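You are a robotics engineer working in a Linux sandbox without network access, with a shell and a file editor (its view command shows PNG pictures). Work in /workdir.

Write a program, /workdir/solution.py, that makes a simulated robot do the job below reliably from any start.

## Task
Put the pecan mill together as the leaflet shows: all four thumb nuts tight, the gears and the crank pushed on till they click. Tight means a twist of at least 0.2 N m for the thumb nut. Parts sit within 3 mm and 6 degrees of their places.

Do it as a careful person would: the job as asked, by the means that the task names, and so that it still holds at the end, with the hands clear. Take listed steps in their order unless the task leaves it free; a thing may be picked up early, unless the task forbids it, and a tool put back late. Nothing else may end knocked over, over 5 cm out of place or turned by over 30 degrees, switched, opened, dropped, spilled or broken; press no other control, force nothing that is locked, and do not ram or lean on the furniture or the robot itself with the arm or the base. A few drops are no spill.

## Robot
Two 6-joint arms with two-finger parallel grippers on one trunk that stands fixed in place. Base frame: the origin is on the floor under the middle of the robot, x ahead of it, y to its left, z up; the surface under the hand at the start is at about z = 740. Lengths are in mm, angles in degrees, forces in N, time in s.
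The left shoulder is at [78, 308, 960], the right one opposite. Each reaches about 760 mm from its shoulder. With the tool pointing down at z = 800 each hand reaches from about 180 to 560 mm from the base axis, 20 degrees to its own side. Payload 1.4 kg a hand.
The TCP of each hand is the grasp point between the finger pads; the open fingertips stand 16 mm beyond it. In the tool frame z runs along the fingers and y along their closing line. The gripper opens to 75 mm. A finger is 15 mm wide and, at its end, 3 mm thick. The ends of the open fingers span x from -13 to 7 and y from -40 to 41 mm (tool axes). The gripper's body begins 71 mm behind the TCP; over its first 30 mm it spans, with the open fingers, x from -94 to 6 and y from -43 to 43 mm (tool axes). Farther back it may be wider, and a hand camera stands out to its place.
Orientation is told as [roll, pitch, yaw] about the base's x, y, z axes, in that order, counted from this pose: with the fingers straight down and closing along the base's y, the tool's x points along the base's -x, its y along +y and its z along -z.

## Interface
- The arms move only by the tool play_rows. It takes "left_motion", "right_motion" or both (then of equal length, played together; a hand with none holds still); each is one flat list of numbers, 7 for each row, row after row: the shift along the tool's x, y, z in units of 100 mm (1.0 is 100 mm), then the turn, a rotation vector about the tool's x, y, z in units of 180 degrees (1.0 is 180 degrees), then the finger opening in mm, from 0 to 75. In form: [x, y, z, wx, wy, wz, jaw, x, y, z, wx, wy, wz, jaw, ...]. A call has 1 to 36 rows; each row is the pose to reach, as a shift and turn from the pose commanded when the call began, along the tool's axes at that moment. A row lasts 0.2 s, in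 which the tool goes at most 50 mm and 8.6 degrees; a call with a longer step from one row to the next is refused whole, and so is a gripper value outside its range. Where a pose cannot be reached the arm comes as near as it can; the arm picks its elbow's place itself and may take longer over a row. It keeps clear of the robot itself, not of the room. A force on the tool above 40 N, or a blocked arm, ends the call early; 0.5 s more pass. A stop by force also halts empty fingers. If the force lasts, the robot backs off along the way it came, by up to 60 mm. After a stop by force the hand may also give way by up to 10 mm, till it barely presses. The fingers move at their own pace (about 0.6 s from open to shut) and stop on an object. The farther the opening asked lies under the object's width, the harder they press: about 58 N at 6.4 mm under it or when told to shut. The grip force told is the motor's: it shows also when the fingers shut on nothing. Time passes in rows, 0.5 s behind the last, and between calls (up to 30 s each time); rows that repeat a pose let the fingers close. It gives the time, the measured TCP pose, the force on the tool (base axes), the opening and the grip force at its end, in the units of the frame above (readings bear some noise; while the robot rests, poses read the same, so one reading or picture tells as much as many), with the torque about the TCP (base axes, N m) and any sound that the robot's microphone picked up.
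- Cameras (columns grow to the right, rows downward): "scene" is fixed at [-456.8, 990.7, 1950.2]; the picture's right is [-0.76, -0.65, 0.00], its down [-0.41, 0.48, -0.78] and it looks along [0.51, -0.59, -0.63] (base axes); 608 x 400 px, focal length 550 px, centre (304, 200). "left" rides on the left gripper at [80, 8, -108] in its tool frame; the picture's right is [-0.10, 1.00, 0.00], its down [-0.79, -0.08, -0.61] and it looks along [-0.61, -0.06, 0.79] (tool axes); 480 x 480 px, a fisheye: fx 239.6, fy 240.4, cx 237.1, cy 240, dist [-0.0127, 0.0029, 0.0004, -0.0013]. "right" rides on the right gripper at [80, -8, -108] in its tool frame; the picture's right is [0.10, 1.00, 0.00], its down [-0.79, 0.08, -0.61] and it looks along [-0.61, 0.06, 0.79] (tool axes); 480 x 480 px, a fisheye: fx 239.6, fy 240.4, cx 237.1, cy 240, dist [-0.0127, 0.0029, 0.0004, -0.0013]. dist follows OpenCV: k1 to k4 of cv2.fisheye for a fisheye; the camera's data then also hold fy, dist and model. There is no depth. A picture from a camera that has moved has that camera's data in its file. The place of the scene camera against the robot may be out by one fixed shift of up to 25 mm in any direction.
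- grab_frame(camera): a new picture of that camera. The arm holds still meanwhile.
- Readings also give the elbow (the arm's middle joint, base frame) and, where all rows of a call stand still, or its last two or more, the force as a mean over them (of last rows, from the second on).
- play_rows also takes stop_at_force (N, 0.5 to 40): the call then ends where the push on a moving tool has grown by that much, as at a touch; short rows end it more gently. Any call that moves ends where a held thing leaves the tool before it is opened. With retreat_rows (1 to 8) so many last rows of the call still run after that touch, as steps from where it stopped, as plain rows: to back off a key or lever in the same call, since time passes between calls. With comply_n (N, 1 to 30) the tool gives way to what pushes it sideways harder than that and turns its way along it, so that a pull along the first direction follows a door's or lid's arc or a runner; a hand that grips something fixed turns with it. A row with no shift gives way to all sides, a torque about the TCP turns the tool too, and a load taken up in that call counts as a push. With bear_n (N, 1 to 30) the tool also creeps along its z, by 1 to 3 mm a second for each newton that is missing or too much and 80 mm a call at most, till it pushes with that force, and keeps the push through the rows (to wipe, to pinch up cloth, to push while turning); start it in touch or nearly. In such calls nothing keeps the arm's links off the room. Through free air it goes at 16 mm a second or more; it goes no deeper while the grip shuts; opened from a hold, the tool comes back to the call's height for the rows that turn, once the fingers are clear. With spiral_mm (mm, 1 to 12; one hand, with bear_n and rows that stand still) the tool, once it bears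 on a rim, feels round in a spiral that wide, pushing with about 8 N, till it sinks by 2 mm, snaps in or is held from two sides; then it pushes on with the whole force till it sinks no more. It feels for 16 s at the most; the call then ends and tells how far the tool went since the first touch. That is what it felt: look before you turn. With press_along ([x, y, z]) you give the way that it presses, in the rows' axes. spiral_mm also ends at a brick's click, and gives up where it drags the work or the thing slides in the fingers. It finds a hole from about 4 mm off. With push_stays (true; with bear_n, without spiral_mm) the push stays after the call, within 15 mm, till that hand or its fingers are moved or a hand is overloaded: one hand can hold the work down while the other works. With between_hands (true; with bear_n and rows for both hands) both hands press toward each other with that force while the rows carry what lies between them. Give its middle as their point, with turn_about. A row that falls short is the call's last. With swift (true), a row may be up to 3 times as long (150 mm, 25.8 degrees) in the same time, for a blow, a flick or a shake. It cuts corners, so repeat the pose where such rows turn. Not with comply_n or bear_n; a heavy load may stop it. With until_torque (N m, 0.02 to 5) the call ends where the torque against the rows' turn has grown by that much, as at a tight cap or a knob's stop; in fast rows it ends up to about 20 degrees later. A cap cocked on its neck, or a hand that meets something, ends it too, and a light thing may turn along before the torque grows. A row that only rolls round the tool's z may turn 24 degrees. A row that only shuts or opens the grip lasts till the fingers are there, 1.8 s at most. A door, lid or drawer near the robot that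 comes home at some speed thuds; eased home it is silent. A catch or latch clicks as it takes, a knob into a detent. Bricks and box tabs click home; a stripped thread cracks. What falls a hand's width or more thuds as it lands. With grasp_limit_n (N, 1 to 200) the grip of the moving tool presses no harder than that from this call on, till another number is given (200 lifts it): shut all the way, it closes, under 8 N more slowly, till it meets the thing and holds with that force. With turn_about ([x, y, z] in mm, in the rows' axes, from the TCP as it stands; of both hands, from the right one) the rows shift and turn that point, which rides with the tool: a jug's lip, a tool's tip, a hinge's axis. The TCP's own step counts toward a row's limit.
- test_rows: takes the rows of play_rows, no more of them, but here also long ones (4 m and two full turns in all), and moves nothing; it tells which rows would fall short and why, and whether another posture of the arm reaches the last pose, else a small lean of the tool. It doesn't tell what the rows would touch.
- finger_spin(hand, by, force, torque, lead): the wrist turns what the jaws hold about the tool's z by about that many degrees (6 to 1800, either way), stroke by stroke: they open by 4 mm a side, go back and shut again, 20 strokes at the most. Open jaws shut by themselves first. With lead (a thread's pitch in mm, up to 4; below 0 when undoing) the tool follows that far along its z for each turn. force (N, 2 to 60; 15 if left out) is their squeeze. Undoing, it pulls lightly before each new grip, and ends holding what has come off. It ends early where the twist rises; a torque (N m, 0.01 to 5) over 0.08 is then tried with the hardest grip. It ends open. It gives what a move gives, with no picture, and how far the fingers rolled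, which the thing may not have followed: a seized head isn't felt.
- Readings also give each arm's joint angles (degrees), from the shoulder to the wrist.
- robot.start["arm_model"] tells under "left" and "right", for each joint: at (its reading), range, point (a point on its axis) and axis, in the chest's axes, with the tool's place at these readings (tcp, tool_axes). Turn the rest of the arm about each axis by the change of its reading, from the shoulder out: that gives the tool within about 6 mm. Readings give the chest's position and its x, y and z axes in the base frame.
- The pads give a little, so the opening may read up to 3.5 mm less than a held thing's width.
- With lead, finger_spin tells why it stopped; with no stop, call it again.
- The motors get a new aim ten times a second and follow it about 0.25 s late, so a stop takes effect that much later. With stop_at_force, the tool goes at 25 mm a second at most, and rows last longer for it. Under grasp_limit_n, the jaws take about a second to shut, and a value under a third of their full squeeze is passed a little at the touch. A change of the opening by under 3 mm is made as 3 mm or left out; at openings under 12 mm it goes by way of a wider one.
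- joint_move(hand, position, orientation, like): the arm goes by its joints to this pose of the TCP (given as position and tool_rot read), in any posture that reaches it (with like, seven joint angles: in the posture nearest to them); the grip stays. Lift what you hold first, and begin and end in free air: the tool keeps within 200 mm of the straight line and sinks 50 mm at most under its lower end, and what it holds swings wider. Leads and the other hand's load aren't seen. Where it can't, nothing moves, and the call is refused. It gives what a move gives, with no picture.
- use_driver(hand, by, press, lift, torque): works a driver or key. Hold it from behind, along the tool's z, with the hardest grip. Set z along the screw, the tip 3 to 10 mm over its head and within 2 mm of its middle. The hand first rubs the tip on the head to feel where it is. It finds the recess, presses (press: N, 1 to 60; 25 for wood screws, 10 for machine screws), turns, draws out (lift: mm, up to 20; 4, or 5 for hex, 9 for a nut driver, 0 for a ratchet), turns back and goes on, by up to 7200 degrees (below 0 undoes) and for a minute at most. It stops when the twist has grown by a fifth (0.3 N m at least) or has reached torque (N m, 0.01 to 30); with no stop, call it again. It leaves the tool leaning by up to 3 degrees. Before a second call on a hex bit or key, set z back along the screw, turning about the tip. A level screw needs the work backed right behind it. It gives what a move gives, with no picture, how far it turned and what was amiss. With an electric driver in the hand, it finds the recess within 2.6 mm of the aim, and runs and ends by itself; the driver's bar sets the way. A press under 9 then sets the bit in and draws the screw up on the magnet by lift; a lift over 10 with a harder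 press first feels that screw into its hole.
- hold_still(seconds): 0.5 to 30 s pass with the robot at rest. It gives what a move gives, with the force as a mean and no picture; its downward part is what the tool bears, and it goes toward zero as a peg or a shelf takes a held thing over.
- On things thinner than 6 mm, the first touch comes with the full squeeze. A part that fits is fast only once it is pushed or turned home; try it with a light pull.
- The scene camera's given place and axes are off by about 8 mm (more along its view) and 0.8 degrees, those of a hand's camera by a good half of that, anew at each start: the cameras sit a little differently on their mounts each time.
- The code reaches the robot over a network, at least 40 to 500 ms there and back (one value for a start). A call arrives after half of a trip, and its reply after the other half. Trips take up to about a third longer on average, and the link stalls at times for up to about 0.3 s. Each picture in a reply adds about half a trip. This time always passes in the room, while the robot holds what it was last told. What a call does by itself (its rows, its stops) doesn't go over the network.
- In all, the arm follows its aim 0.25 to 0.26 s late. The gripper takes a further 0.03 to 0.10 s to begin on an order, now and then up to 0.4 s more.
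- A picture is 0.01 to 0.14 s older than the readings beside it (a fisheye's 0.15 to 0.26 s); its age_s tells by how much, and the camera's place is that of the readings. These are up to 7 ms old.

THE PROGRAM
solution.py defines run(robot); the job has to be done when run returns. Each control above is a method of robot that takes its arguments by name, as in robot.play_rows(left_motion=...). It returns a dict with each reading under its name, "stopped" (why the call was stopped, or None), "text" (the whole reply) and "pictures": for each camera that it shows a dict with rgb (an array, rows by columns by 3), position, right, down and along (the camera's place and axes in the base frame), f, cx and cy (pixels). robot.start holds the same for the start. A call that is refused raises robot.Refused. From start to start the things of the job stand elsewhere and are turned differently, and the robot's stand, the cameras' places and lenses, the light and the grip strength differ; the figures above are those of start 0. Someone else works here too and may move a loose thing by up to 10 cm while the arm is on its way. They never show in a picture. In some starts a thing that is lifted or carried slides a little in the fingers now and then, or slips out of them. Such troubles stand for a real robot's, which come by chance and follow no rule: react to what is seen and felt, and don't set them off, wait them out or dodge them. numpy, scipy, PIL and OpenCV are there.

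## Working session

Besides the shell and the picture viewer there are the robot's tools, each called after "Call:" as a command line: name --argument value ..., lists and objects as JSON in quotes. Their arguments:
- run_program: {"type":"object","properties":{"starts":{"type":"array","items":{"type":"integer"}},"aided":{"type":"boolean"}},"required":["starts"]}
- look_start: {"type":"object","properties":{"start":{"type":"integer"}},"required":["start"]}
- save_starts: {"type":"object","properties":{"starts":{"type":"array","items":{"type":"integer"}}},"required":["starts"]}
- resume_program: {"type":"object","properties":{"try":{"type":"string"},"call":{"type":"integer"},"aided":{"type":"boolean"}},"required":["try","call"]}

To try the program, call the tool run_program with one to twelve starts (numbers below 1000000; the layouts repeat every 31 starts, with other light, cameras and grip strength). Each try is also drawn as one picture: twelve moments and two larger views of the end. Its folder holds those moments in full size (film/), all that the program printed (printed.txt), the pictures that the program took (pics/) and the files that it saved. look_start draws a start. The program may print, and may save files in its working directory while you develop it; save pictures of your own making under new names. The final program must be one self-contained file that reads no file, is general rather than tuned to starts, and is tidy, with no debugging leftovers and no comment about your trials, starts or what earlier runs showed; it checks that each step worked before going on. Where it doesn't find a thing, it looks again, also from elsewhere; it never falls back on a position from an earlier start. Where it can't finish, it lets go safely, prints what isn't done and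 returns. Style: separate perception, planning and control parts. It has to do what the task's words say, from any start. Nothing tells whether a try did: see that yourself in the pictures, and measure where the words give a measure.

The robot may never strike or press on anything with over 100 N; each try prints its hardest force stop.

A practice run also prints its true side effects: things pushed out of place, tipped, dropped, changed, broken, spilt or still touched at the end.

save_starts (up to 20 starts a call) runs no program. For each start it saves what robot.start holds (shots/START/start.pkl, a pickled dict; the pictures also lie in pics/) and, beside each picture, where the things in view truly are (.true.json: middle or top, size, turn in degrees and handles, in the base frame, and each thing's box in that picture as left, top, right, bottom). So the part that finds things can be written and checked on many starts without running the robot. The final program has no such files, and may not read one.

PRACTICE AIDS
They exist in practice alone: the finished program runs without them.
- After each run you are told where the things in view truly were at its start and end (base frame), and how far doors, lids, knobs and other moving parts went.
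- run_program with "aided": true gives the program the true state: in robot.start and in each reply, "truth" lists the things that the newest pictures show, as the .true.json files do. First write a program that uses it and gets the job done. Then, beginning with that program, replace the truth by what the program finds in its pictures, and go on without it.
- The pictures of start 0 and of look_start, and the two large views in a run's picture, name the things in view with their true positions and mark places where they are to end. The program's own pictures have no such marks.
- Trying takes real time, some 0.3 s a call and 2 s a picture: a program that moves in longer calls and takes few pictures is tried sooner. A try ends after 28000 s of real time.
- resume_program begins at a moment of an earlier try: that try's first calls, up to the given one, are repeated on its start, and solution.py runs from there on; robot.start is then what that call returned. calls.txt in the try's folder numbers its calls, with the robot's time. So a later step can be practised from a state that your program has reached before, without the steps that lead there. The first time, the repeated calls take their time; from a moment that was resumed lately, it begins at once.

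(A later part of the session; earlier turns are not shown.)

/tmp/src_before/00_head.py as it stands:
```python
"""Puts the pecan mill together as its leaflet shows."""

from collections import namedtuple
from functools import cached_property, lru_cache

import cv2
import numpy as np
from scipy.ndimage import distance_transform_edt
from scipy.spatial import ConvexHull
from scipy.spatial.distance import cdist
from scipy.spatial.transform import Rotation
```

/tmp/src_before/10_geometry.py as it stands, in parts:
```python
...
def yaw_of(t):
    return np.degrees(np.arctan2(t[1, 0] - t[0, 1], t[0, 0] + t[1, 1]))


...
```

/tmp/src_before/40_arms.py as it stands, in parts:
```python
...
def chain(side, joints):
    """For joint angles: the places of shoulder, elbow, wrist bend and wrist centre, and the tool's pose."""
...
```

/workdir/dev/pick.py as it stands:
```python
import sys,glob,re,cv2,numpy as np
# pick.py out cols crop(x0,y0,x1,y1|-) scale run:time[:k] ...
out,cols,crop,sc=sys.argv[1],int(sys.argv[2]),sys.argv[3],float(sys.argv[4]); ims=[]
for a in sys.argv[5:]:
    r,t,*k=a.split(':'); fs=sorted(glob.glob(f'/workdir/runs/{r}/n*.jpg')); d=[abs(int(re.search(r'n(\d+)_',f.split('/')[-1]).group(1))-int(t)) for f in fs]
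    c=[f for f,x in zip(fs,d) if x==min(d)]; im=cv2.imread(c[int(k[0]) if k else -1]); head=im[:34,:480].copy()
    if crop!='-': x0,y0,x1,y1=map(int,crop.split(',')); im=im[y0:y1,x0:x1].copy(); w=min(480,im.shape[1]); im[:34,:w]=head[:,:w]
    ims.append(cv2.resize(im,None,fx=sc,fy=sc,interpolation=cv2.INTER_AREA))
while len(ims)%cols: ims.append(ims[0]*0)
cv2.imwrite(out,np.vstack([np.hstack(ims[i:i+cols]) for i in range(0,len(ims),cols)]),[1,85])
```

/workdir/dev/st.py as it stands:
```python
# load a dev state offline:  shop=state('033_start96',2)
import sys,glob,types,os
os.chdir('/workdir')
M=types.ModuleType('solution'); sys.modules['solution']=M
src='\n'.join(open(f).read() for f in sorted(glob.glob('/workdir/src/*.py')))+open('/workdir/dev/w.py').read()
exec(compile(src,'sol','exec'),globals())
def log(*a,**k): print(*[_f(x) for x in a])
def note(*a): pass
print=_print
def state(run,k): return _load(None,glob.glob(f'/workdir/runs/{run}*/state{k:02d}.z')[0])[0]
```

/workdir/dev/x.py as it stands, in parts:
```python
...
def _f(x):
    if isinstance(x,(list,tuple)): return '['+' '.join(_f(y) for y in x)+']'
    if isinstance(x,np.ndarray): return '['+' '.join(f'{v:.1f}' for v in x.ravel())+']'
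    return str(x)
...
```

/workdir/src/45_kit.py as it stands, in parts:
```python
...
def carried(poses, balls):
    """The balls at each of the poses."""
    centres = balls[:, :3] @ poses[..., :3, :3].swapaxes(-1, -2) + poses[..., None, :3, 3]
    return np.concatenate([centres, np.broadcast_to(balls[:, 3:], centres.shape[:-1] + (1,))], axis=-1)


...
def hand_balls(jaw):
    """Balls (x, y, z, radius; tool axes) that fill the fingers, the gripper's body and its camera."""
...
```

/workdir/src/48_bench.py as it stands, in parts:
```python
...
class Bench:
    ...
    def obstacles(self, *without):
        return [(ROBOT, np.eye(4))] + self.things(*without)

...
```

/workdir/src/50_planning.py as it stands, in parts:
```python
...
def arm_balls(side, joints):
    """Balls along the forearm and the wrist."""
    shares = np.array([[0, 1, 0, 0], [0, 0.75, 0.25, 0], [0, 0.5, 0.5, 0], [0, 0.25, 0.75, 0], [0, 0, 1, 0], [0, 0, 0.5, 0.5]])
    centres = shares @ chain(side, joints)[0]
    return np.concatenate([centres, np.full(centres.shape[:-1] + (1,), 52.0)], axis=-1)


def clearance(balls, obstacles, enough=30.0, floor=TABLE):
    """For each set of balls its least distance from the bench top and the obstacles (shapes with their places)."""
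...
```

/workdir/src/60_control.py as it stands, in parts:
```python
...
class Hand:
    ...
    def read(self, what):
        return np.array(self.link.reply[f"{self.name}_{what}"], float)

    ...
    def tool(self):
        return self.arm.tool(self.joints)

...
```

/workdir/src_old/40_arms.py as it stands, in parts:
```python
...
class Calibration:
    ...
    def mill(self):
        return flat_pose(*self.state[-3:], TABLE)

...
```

View /workdir/runs/038_start107/film.png

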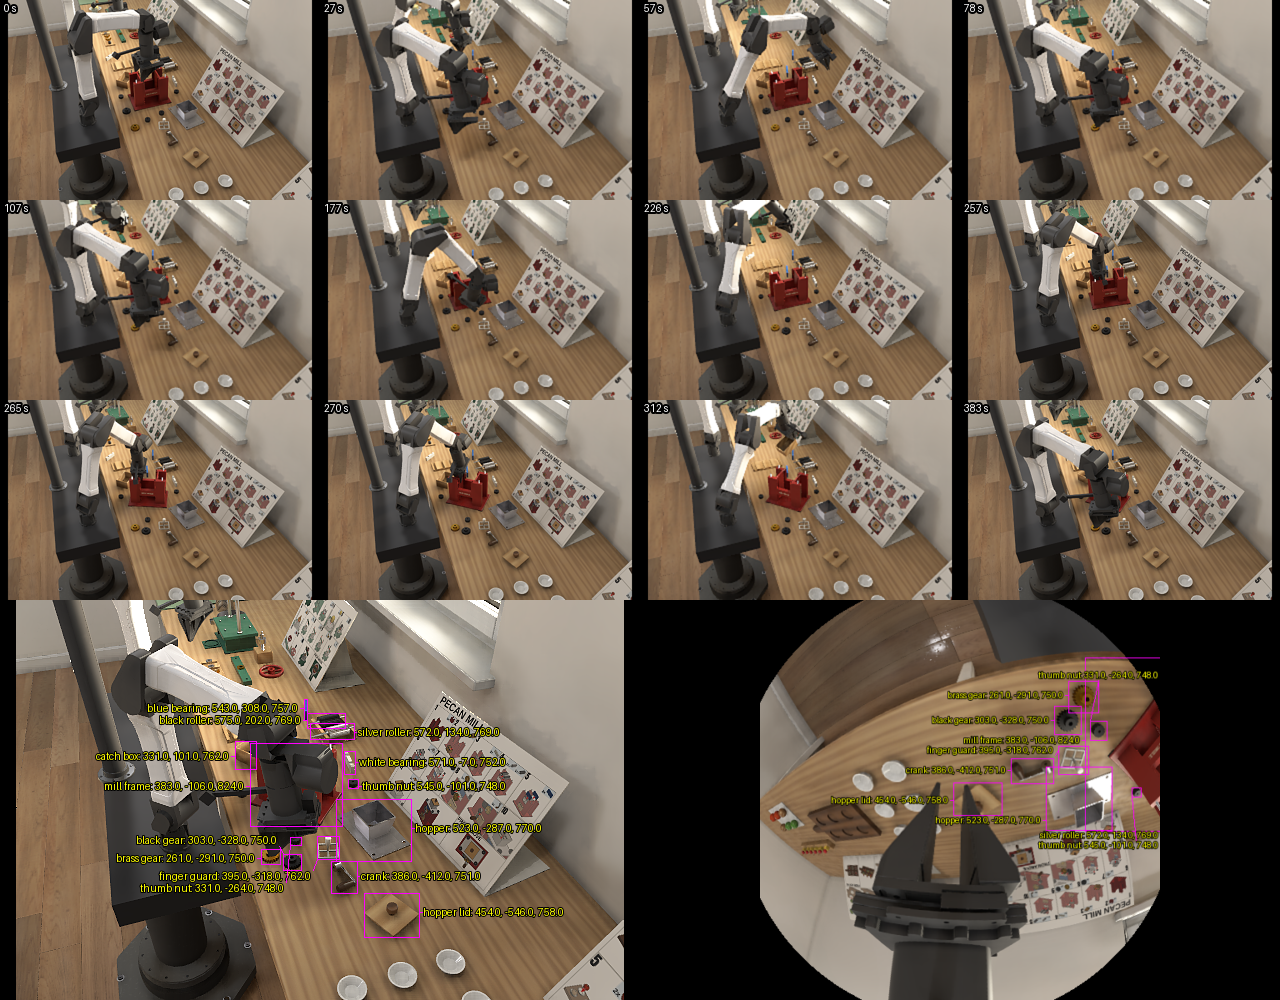

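```bash
cd /workdir; grep -v -E "  (drag|in) " runs/038_start107/log.txt | cut -c1-120 | sed -n '26,46p'; cat > dev/q.py <<'E'
exec(open('/workdir/dev/st.py').read())
shop=state('038_start107',2); b=shop.bench; arm=shop.arms[1]
for j in ([21.2,2.9,135.5,12.5,85.5,70.4],[21.8,-3.2,129.1,22.3,103.9,65.8],[19.6,-3.8,130.5,20.2,99.7,65.0],[19.5,9.3,141.1,31.5,100.3,66.4]):
    j=np.array(j); t=arm.tool(j); print(_f(t[:3,3]),'z',_f(t[:3,2]),'x',_f(t[:3,0]),'told',_f(chain(-1,j)[1][:3,3]),'cam',_f((t@arm.mount)[:3,3]),'links',_f(chain(-1,j)[0][1:]))
    print('   ',[(round(float(clearance(carried(t,hand_balls(4))[None],[o],99,0)[0])),round(float(clearance(arm_balls(-1,j)[None],[o],99,0)[0]))) for o in b.obstacles()[:2]])
print(_f(b.mill[:3,3]),yaw_of(b.mill))
E
python3 dev/q.py; python3 dev/pick.py v/a.jpg 4 - 0.48 038_start108:382 038_start108:385 038_start108:432 038_start108:454
```

```text
  279 STEP 2 putting the catch box in calls 115 cpu 35
  279 take catch box [327.0 89.0 740.0] -1 cost 3.0 jaw 17.2 z [-0.1 0.1 -1.0]
  290   see catch box 1.09 [4.2 -1.4 1.3 -0.1 -0.9 0.2]
  292   see catch box 1.21 [1.9 0.4 0.8 -0.0 -0.1 -0.1]
  295   shut [1.0 -0.7 -1.7 0.1 0.1 0.0] w 3.2
  298   held 0.55  [0.4 0.8 1.8 0.1 0.4 0.1] w 3.2
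  298 insert catch box right z [0.1 -0.1 -1.0]
  333   STOP right at [21.2 2.9 135.5 12.5 85.5 70.4] rows [30.1 -6.2 133.6 19.8 91.3 73.8] [19.5 9.3 141.1 31.5 100.3 6
  333 TROUBLE the right arm stopped: stopped in row 20 (right hand): the arm was blocked; the commanded pose is now the 
  333 insert catch box right z [0.1 -0.1 -1.0]
  343   STOP right at [21.8 -3.2 129.1 22.3 103.9 65.8] rows [23.1 0.4 130.3 26.6 106.0 68.0] [19.5 9.3 141.1 31.5 99.4 
  343 TROUBLE the right arm stopped: stopped in row 5 (right hand): the force on the tool passed its limit at 54 N (the 
  343 insert catch box right z [0.1 -0.1 -1.0]
  344   STOP right at [20.6 -3.3 129.5 21.6 101.7 65.4] rows [21.2 -0.7 131.3 23.6 102.8 66.6] [19.5 9.3 141.1 31.5 99.4
  344 TROUBLE the right arm stopped: stopped in row 6 (right hand): the force on the tool passed its limit at 53 N (the 
  344 insert catch box right z [0.1 -0.1 -1.0]
  346   STOP right at [19.8 -3.5 130.0 20.9 100.3 65.1] rows [20.3 -0.8 131.6 23.0 101.0 66.2] [19.5 9.3 141.1 31.5 99.4
  346 TROUBLE the right arm stopped: stopped in row 6 (right hand): the force on the tool passed its limit at 53 N (the 
  346 insert catch box right z [0.1 -0.1 -1.0]
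  348   STOP right at [19.6 -3.6 130.2 20.6 99.9 64.9] rows [19.8 -0.9 132.0 22.5 100.2 65.9] [19.8 9.3 141.1 31.5 99.4 
  348 TROUBLE the right arm stopped: stopped in row 6 (right hand): the force on the tool passed its limit at 51 N (the 
[367.3 -118.0 876.7] z [0.5 0.3 -0.8] x [-0.7 0.7 -0.1] told [360.0 -125.3 866.7] cam [257.1 -93.4 949.7] links [91.1 -287.9 1223.7 284.6 -212.9 1080.3 318.1 -199.9 1015.6]
    [(63, 59), (10, 87)]
[394.5 -162.4 919.3] z [0.6 0.0 -0.8] x [-0.6 0.7 -0.4] told [387.7 -169.9 911.0] cam [279.4 -109.5 964.5] links [64.9 -298.0 1223.6 281.8 -211.3 1128.5 318.0 -196.8 1065.6]
    [(85, 60), (14, 99)]
[395.1 -164.0 919.0] z [0.6 0.1 -0.8] x [-0.6 0.7 -0.4] told [388.4 -171.0 910.3] cam [279.2 -115.5 966.8] links [62.4 -299.2 1223.4 281.2 -221.2 1125.1 319.3 -207.7 1063.1]
    [(85, 58), (14, 99)]
[270.6 -210.2 797.5] z [0.1 -0.1 -1.0] x [-0.7 0.7 -0.2] told [254.7 -220.4 793.3] cam [196.0 -144.7 888.1] links [119.1 -279.1 1220.5 282.3 -221.3 1037.1 280.0 -222.1 963.2]
    [(3, 37), (70, 71)]
[404.4 -96.2 740.0] -42.30495920162595
```

View /workdir/v/a.jpg

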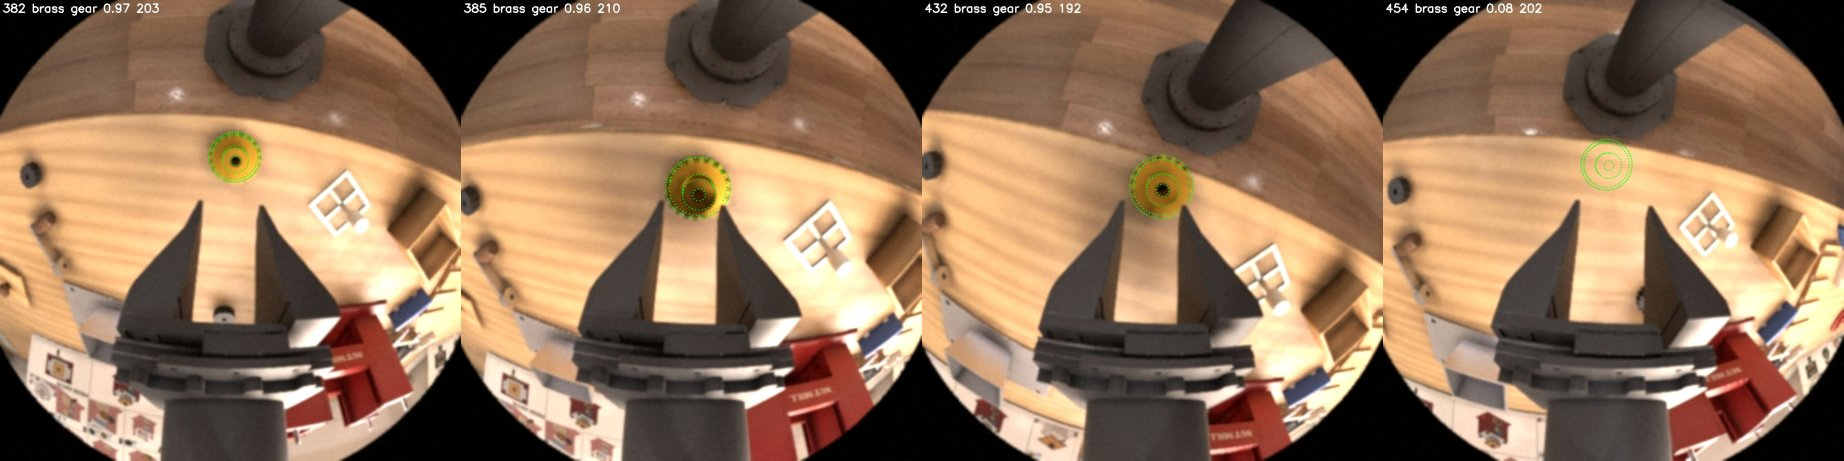

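```bash
cd /workdir; wc -l src/*; cat src/00_head.py src/10_geometry.py src/20_shapes.py src/25_parts.py
```

```text
    12 src/00_head.py
    88 src/10_geometry.py
   117 src/20_shapes.py
   107 src/25_parts.py
   226 src/30_vision.py
   193 src/40_arms.py
    71 src/42_bench.py
   206 src/43_finder.py
    94 src/44_sights.py
   164 src/45_kit.py
    82 src/48_bench.py
   123 src/50_planning.py
   248 src/52_transfer.py
   134 src/54_millplan.py
   201 src/60_control.py
   166 src/62_shop.py
   156 src/64_handling.py
   377 src/66_fitting.py
    74 src/70_job.py
  2839 total
"""Puts the pecan mill together as its leaflet shows."""

from collections import namedtuple
from contextlib import suppress
from functools import cached_property, lru_cache

import cv2
import numpy as np
from scipy.ndimage import distance_transform_edt
from scipy.spatial import ConvexHull
from scipy.spatial.distance import cdist
from scipy.spatial.transform import Rotation
# ---------------------------------------------------------------- geometry

X, Y, Z = np.eye(3)


def unit(v):
    v = np.asarray(v, float)
    return v / (np.linalg.norm(v, axis=-1, keepdims=True) + 1e-12)


def turn(axis, degrees):
    """Rotation matrix about an axis."""
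    return Rotation.from_rotvec(unit(axis) * np.radians(degrees)).as_matrix()


def pose(position=(0, 0, 0), rotation=None):
    t = np.eye(4)
    t[:3, 3] = position
    if rotation is not None:
        t[:3, :3] = rotation
    return t


def shift(x=0.0, y=0.0, z=0.0):
    return pose((x, y, z))


def spin(axis, degrees):
    return pose(rotation=turn(axis, degrees))


def inv(t):
    return np.linalg.inv(t)


def apply(t, points):
    return np.asarray(points, float) @ t[:3, :3].T + t[:3, 3]


def step_pose(step):
    """Pose from six numbers: a shift in mm and a rotation vector in degrees."""
    return pose(step[:3], Rotation.from_rotvec(np.radians(step[3:])).as_matrix())


def pose_step(t):
    twisted = (t[..., [2, 0, 1], [1, 2, 0]] - t[..., [1, 2, 0], [2, 0, 1]]) / 2
    angle = np.arctan2(np.linalg.norm(twisted, axis=-1), (np.einsum("...ii", t) - 2) / 2)
    return np.concatenate([t[..., :3, 3], np.degrees(angle)[..., None] * unit(twisted + 1e-9)], axis=-1)


def gap(a, b):
    """Distance and angle between two poses."""
    step = pose_step(inv(a) @ b)
    return np.linalg.norm(step[..., :3], axis=-1), np.linalg.norm(step[..., 3:], axis=-1)


def blend(a, b, share):
    return a @ step_pose(pose_step(inv(a) @ b) * share)


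def skew(v):
    return np.array([[0, -v[2], v[1]], [v[2], 0, -v[0]], [-v[1], v[0], 0]])


def adjoint(t):
    """Carries a small step from the axes of pose t into the axes that t is given in."""
    r = t[:3, :3]
    return np.block([[r, np.radians(1) * skew(t[:3, 3]) @ r], [np.zeros((3, 3)), r]])


def spread(*sigmas):
    return np.diag(np.square(np.array(sigmas, float)))


def flat_pose(x, y, yaw, z=0.0):
    return pose((x, y, z), turn(Z, yaw))


def yaw_of(t):
    return np.degrees(np.arctan2(t[1, 0] - t[0, 1], t[0, 0] + t[1, 1]))


def heading(v):
    return np.degrees(np.arctan2(v[1], v[0]))


def wrap(degrees, period=360.0):
    return (degrees + period / 2) % period - period / 2
# ---------------------------------------------------------------- shapes

class Piece:
    """A convex solid (its face planes), with its sharp edges and its round limbs."""

    def __init__(self, corners=None, edges=(), limbs=(), paint=None):
        self.paint = paint
        self.corners = np.zeros((0, 3)) if corners is None else np.array(corners, float)
        self.edges = np.array(edges, float).reshape(-1, 2, 3)
        self.limbs = np.array(limbs, float).reshape(-1, 8)

    def planes(self):
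        faces = ConvexHull(self.corners).equations
        return faces[np.unique(faces.round(4) + 0.0, axis=0, return_index=True)[1]]

    def moved(self, t):
        limbs = np.c_[apply(t, self.limbs[:, :3]), self.limbs[:, 3:6] @ t[:3, :3].T, self.limbs[:, 6:]]
        return Piece(apply(t, self.corners), apply(t, self.edges), limbs, self.paint)


def painted(paint, *pieces):
    return [Piece(piece.corners, piece.edges, piece.limbs, paint) for piece in pieces]


def loop(points):
    return list(zip(points, np.roll(points, -1, axis=0)))


def prism(foot, top):
    return Piece(list(foot) + list(top), loop(foot) + loop(top) + list(zip(foot, top)))


def box(xs, ys, zs):
    plan = [(xs[0], ys[0]), (xs[1], ys[0]), (xs[1], ys[1]), (xs[0], ys[1])]
    return prism(*[[(x, y, z) for x, y in plan] for z in zs])


def circle(radius, z, count=24, centre=(0, 0), arc=(0, 360)):
    angles = np.radians(np.linspace(*arc, count + 1))
    return np.c_[centre[0] + radius * np.cos(angles), centre[1] + radius * np.sin(angles), np.full(count + 1, z)]


def line(points):
    """An edge that belongs to no solid of its own, such as the rim of a hole."""
    return Piece(edges=list(zip(points[:-1], points[1:])))


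def barrel(radius, zs, centre=(0, 0), top_radius=None, rims=(True, True)):
    """A cylinder or a cone's stump along z."""
    radii = (radius, radius if top_radius is None else top_radius)
    count = int(np.clip(3 * max(radii), 12, 48))
    edges = [e for r, z, rim in zip(radii, zs, rims) if rim for e in line(circle(r, z, count, centre)).edges]
    rungs = max(1, round(abs(zs[1] - zs[0]) / 3))
    slope = (radii[1] - radii[0]) / (zs[1] - zs[0])
    limbs = [(*centre, zs[0] + (zs[1] - zs[0]) * s, 0, 0, 1, radii[0] + (radii[1] - radii[0]) * s, slope)
             for s in (np.arange(rungs) + 0.5) / rungs]
    return Piece(np.vstack([circle(r, z, 12, centre)[:-1] for r, z in zip(radii, zs)]), edges, limbs)


class Shape:
    """A rigid thing made of pieces: it tells what it hides and where its edges run."""

    def __init__(self, pieces, pitch=3.0):
        self.pieces = pieces
        solids = [p.planes() for p in pieces if len(p.corners)]
        self.planes = np.vstack(solids)
        self.first = np.cumsum([0] + [len(s) for s in solids[:-1]])
        self.corners = np.vstack([p.corners for p in pieces])
        self.centre = (self.corners.min(0) + self.corners.max(0)) / 2
        self.radius = np.linalg.norm(self.corners - self.centre, axis=1).max()
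        self.limbs = np.vstack([p.limbs for p in pieces])
        self.edges = np.vstack([p.edges for p in pieces])
        spans = self.edges[:, 1] - self.edges[:, 0]
        counts = np.maximum(1, np.round(np.linalg.norm(spans, axis=1) / pitch)).astype(int)
        index = np.repeat(np.arange(len(counts)), counts)
        share = (np.arange(len(index)) - (np.cumsum(counts) - counts)[index] + 0.5) / counts[index]
        points, tangents = self.edges[index, 0] + spans[index] * share[:, None], unit(spans[index])
        marks = np.concatenate([np.full(len(p.edges), not len(p.corners)) for p in pieces])[index]
        keep = marks | self._creased(points, tangents) if len(points) else marks
        self.points, self.tangents, self.index, self.share = points[keep], tangents[keep], index[keep], share[keep]

    def _creased(self, points, tangents):
        """False where an edge is buried in another piece or lies flush with it."""
        u = unit(np.cross(tangents, (0.31, 0.57, 0.76)))
        v = np.cross(tangents, u)
        angles = np.linspace(0, 2 * np.pi, 24, endpoint=False)
        filled = np.mean([self.depth(points + 0.3 * (np.cos(a) * u + np.sin(a) * v)) < 1e-6 for a in angles], axis=0)
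        return (abs(filled - 0.5) > 0.05) & (filled < 0.93)

    def depth(self, points):
        """About the distance of points from the shape; below zero inside."""
        heights = points @ self.planes[:, :3].T + self.planes[:, 3]
        return np.maximum.reduceat(heights, self.first, axis=1).min(axis=1)

    def hides(self, points, eye, margin=-0.15):
        """Which points lie behind the shape, grown by the margin, as seen from the eye."""
        there = points @ self.planes[:, :3].T + self.planes[:, 3] - margin
        here = self.planes[:, :3] @ eye + self.planes[:, 3] - margin
        rate = there - here
        cut = -here / np.where(abs(rate) < 1e-9, 1e-9, rate)
        enter = np.maximum.reduceat(np.where(rate < 0, cut, 0.0), self.first, axis=1)
        leave = np.minimum.reduceat(np.where(rate >= 0, cut, 1.0), self.first, axis=1)
        return (np.maximum(enter, 0) < np.minimum(leave, 1)).any(axis=1)

    def outline(self, eye):
        """Points and tangents of all edges and limbs, for an eye given in the shape's axes."""
        centre, axis, radius, slope = np.split(self.limbs, [3, 6, 7], axis=1)
        along = np.sum((eye - centre) * axis, axis=1, keepdims=True)
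        across = eye - centre - along * axis
        cosine = (radius + slope * along) / (np.linalg.norm(across, axis=1, keepdims=True) + 1e-9)
        seen = abs(cosine[:, 0]) < 0.95
        points, tangents = [self.points], [self.tangents]
        for side in (1, -1):
            out = cosine * unit(across) + side * np.sqrt(np.maximum(0, 1 - cosine ** 2)) * np.cross(axis, unit(across))
            points.append((centre + radius * out)[seen])
            tangents.append(unit(axis + slope * out)[seen])
        return np.vstack(points), np.vstack(tangents)
# ---------------------------------------------------------------- the kit and the hand
# The mill's axes: origin on the bench under the rollers' gap, x along the mill, -y to its front, z up.

TABLE = 740.0
FLOOR, SILL, TOP, STUD_TOP = 5.5, 89.3, 149.4, 169.2
SLOT_Y, AXLE_X, AXLE_Z, PLATE = 44.0, 20.0, 114.2, 4.0
STUDS = [(x, y) for y in (44.0, -44.0) for x in (-74.0, 74.0)]
LEVEL = spin(X, 90)  # lays a z axis level, pointing to the front
SIGNS = (1, -1)


def frame_pieces():
    pieces = [box((-100, 100), (-76, 64), (2, FLOOR)), box((-40, 40), (-53, -35), (54.5, SILL)),
              box((-40, 40), (35, 53), (FLOOR, SILL))]
    for i in SIGNS:
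        pieces.append(box((i * 44, i * 50), (-35, 35), (FLOOR, TOP)))
        for j in SIGNS:
            pieces += [box((i * 40, i * 88), (j * 35, j * 53), (FLOOR, TOP)),
                       box((i * 34.7, i * 40), (j * 49.5, j * 53), (SILL, TOP)),
                       box((i * 34.7, i * 40), (j * 35, j * 38.5), (SILL, TOP))]
    return pieces + [barrel(2.7, (TOP, STUD_TOP), stud) for stud in STUDS]


def bearing_pieces(paint, height, notched_on_top):
    notched, plain, sense = (height, 0, -1) if notched_on_top else (0, height, 1)
    arcs = [circle(5.6, 0, 6, (x, notched), (0, 180 * sense))[:, :2] for x in (AXLE_X, -AXLE_X)]
    face = np.vstack([(-39, plain), (39, plain), (39, notched), *arcs, (-39, notched), (-39, plain)])
    edges = [line(np.insert(face, 1, y, axis=1)) for y in (-5, 5)]
    edges += [line([(x, -5, z), (x, 5, z)]) for x, z in face[:-1] if abs(z - notched) < 0.1 or z == plain]
    return [Piece(box((-39, 39), (-5, 5), (0, height)).corners, paint=paint)] + edges


def box_pieces():
    walls = [box((-35.5, 35.5), ys, (2, 44)) for ys in ((-41, -37.8), (54.8, 58))]
    walls += [box((i * 32.3, i * 35.5), (-37.8, 54.8), (2, 44)) for i in SIGNS]
    knob = [barrel(3.2, (41, 50), (0, 22)).moved(LEVEL), barrel(8, (50, 58.3), (0, 22)).moved(LEVEL)]
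    return painted("wooden", box((-35.5, 35.5), (-41, 58), (0, 2)), *walls) + painted("brass", *knob)


def roller_pieces(paint, crank_end):
    shaft = [barrel(4.8, (-53, -32.4), rims=(True, False)), barrel(4.8, (32.4, 55), rims=(False, False)),
             barrel(3.9, (55, 73), rims=(False, not crank_end))] + [barrel(2.9, (73, 90), rims=(False, True))] * crank_end
    return [piece.moved(LEVEL) for piece in painted(paint, barrel(18, (-32.4, 32.4))) + painted("grey", *shaft)]


def cradle_pieces():
    """What the rollers lie on, in the axes of either roller."""
    return [box((-20, 20), (i * 38, i * 49), (-29, -3)) for i in SIGNS]


def sheet(xs, ys, zs):
    """A thin slab, of which only the upper edges show."""
    slab = box(xs, ys, zs)
    return Piece(slab.corners, slab.edges[4:8])


def hopper_pieces():
    def strip(half, z):
        return np.array([(-half, -half, z), (half, -half, z), (half - 3.2, 3.2 - half, z), (3.2 - half, 3.2 - half, z)])

    walls = [prism(strip(29, PLATE), strip(39.1, 59.5)).moved(spin(Z, 90 * k)) for k in range(4)]
    holes = [line(circle(3.6, PLATE, 12, stud)) for stud in STUDS] + [line(circle(19.7, PLATE))]
    return painted("grey", sheet((-88, 88), (-53, 53), (0, PLATE)), *walls) + holes


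def guard_pieces():
    bars = [sheet((-25, 25), (y - 2, y + 2), (0, 4)).moved(spin(Z, a)) for y in (-23, 0, 23) for a in (0, 90)]
    return painted("white", barrel(6.8, (27.5, 44.5)), barrel(2.9, (4, 27.5)), *bars)


def lid_pieces():
    return painted("brown", barrel(12, (25, 36)), barrel(6.4, (13, 25))) + [box((-41, 41), (-41, 41), (8.5, 13))]


def gear_pieces(paint):
    return painted(paint, barrel(18.5, (0, 9)), barrel(9.9, (9, 20))) + [line(circle(3.9, 20, 12)), line(circle(21, 9, 40))]


def nut_pieces():
    return painted("black", barrel(12.8, (5, 17))) + [line(circle(2.8, 17, 12))]


def crank_pieces():
    handle = barrel(6.5, (4.5, 29), (0, -59), 10.2, (True, False)), barrel(10.2, (29, 46), (0, -59), 7.8, (False, True))
    return painted("brown", *handle) + painted("grey", barrel(10.6, (0, 16)), box((-6.3, 6.3), (-64, 0), (0.5, 4.5)))


# A finger's sections, in tool axes: z, its sloping back's x, its straight front's x, its thickness.
FINGER = [(15.5, -6, 5, 2.6), (8, -12.5, 6.5, 2.8), (0, -19.3, 7, 3.9), (-10, -25.7, 7, 5.4), (-20, -32.1, 7, 8.6),
          (-30, -40.6, 7, 13), (-40, -49.3, 7, 17.2), (-50, -61.1, 7, 21.3), (-60, -80, 7, 23.7)]


@lru_cache(maxsize=64)
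def hand_shape(jaw):
    """The fingers at an opening and the gripper's body, as the hand's own camera sees them."""
    pieces = [Piece(box((-94, 7), (-50, 50), (-101, -62)).corners)]
    for side in SIGNS:
        rings = [np.array([(front, side * (jaw / 2 + relief), z), (front, side * (jaw / 2 + thick), z),
                           (back, side * (jaw / 2 + relief + 2), z), (back, side * (jaw / 2 + relief), z)])
                 for z, back, front, thick in FINGER for relief in [max(0, -20 - z) / 20]]
        pieces += [Piece(np.vstack(pair)) for pair in zip(rings, rings[1:])]
        pieces += [line([r[1] for r in rings[:-1]]), line([r[3] for r in rings[:-2]]), line(rings[0][:2])]
    return Shape(pieces, 1.5)


FRAME, CRADLE = Shape(frame_pieces(), 4.0), Shape(cradle_pieces())
CHEST = Shape([Piece(box((60, 155), (y, y + 110), (825, 895)).corners) for y in range(-440, 440, 110)])
```

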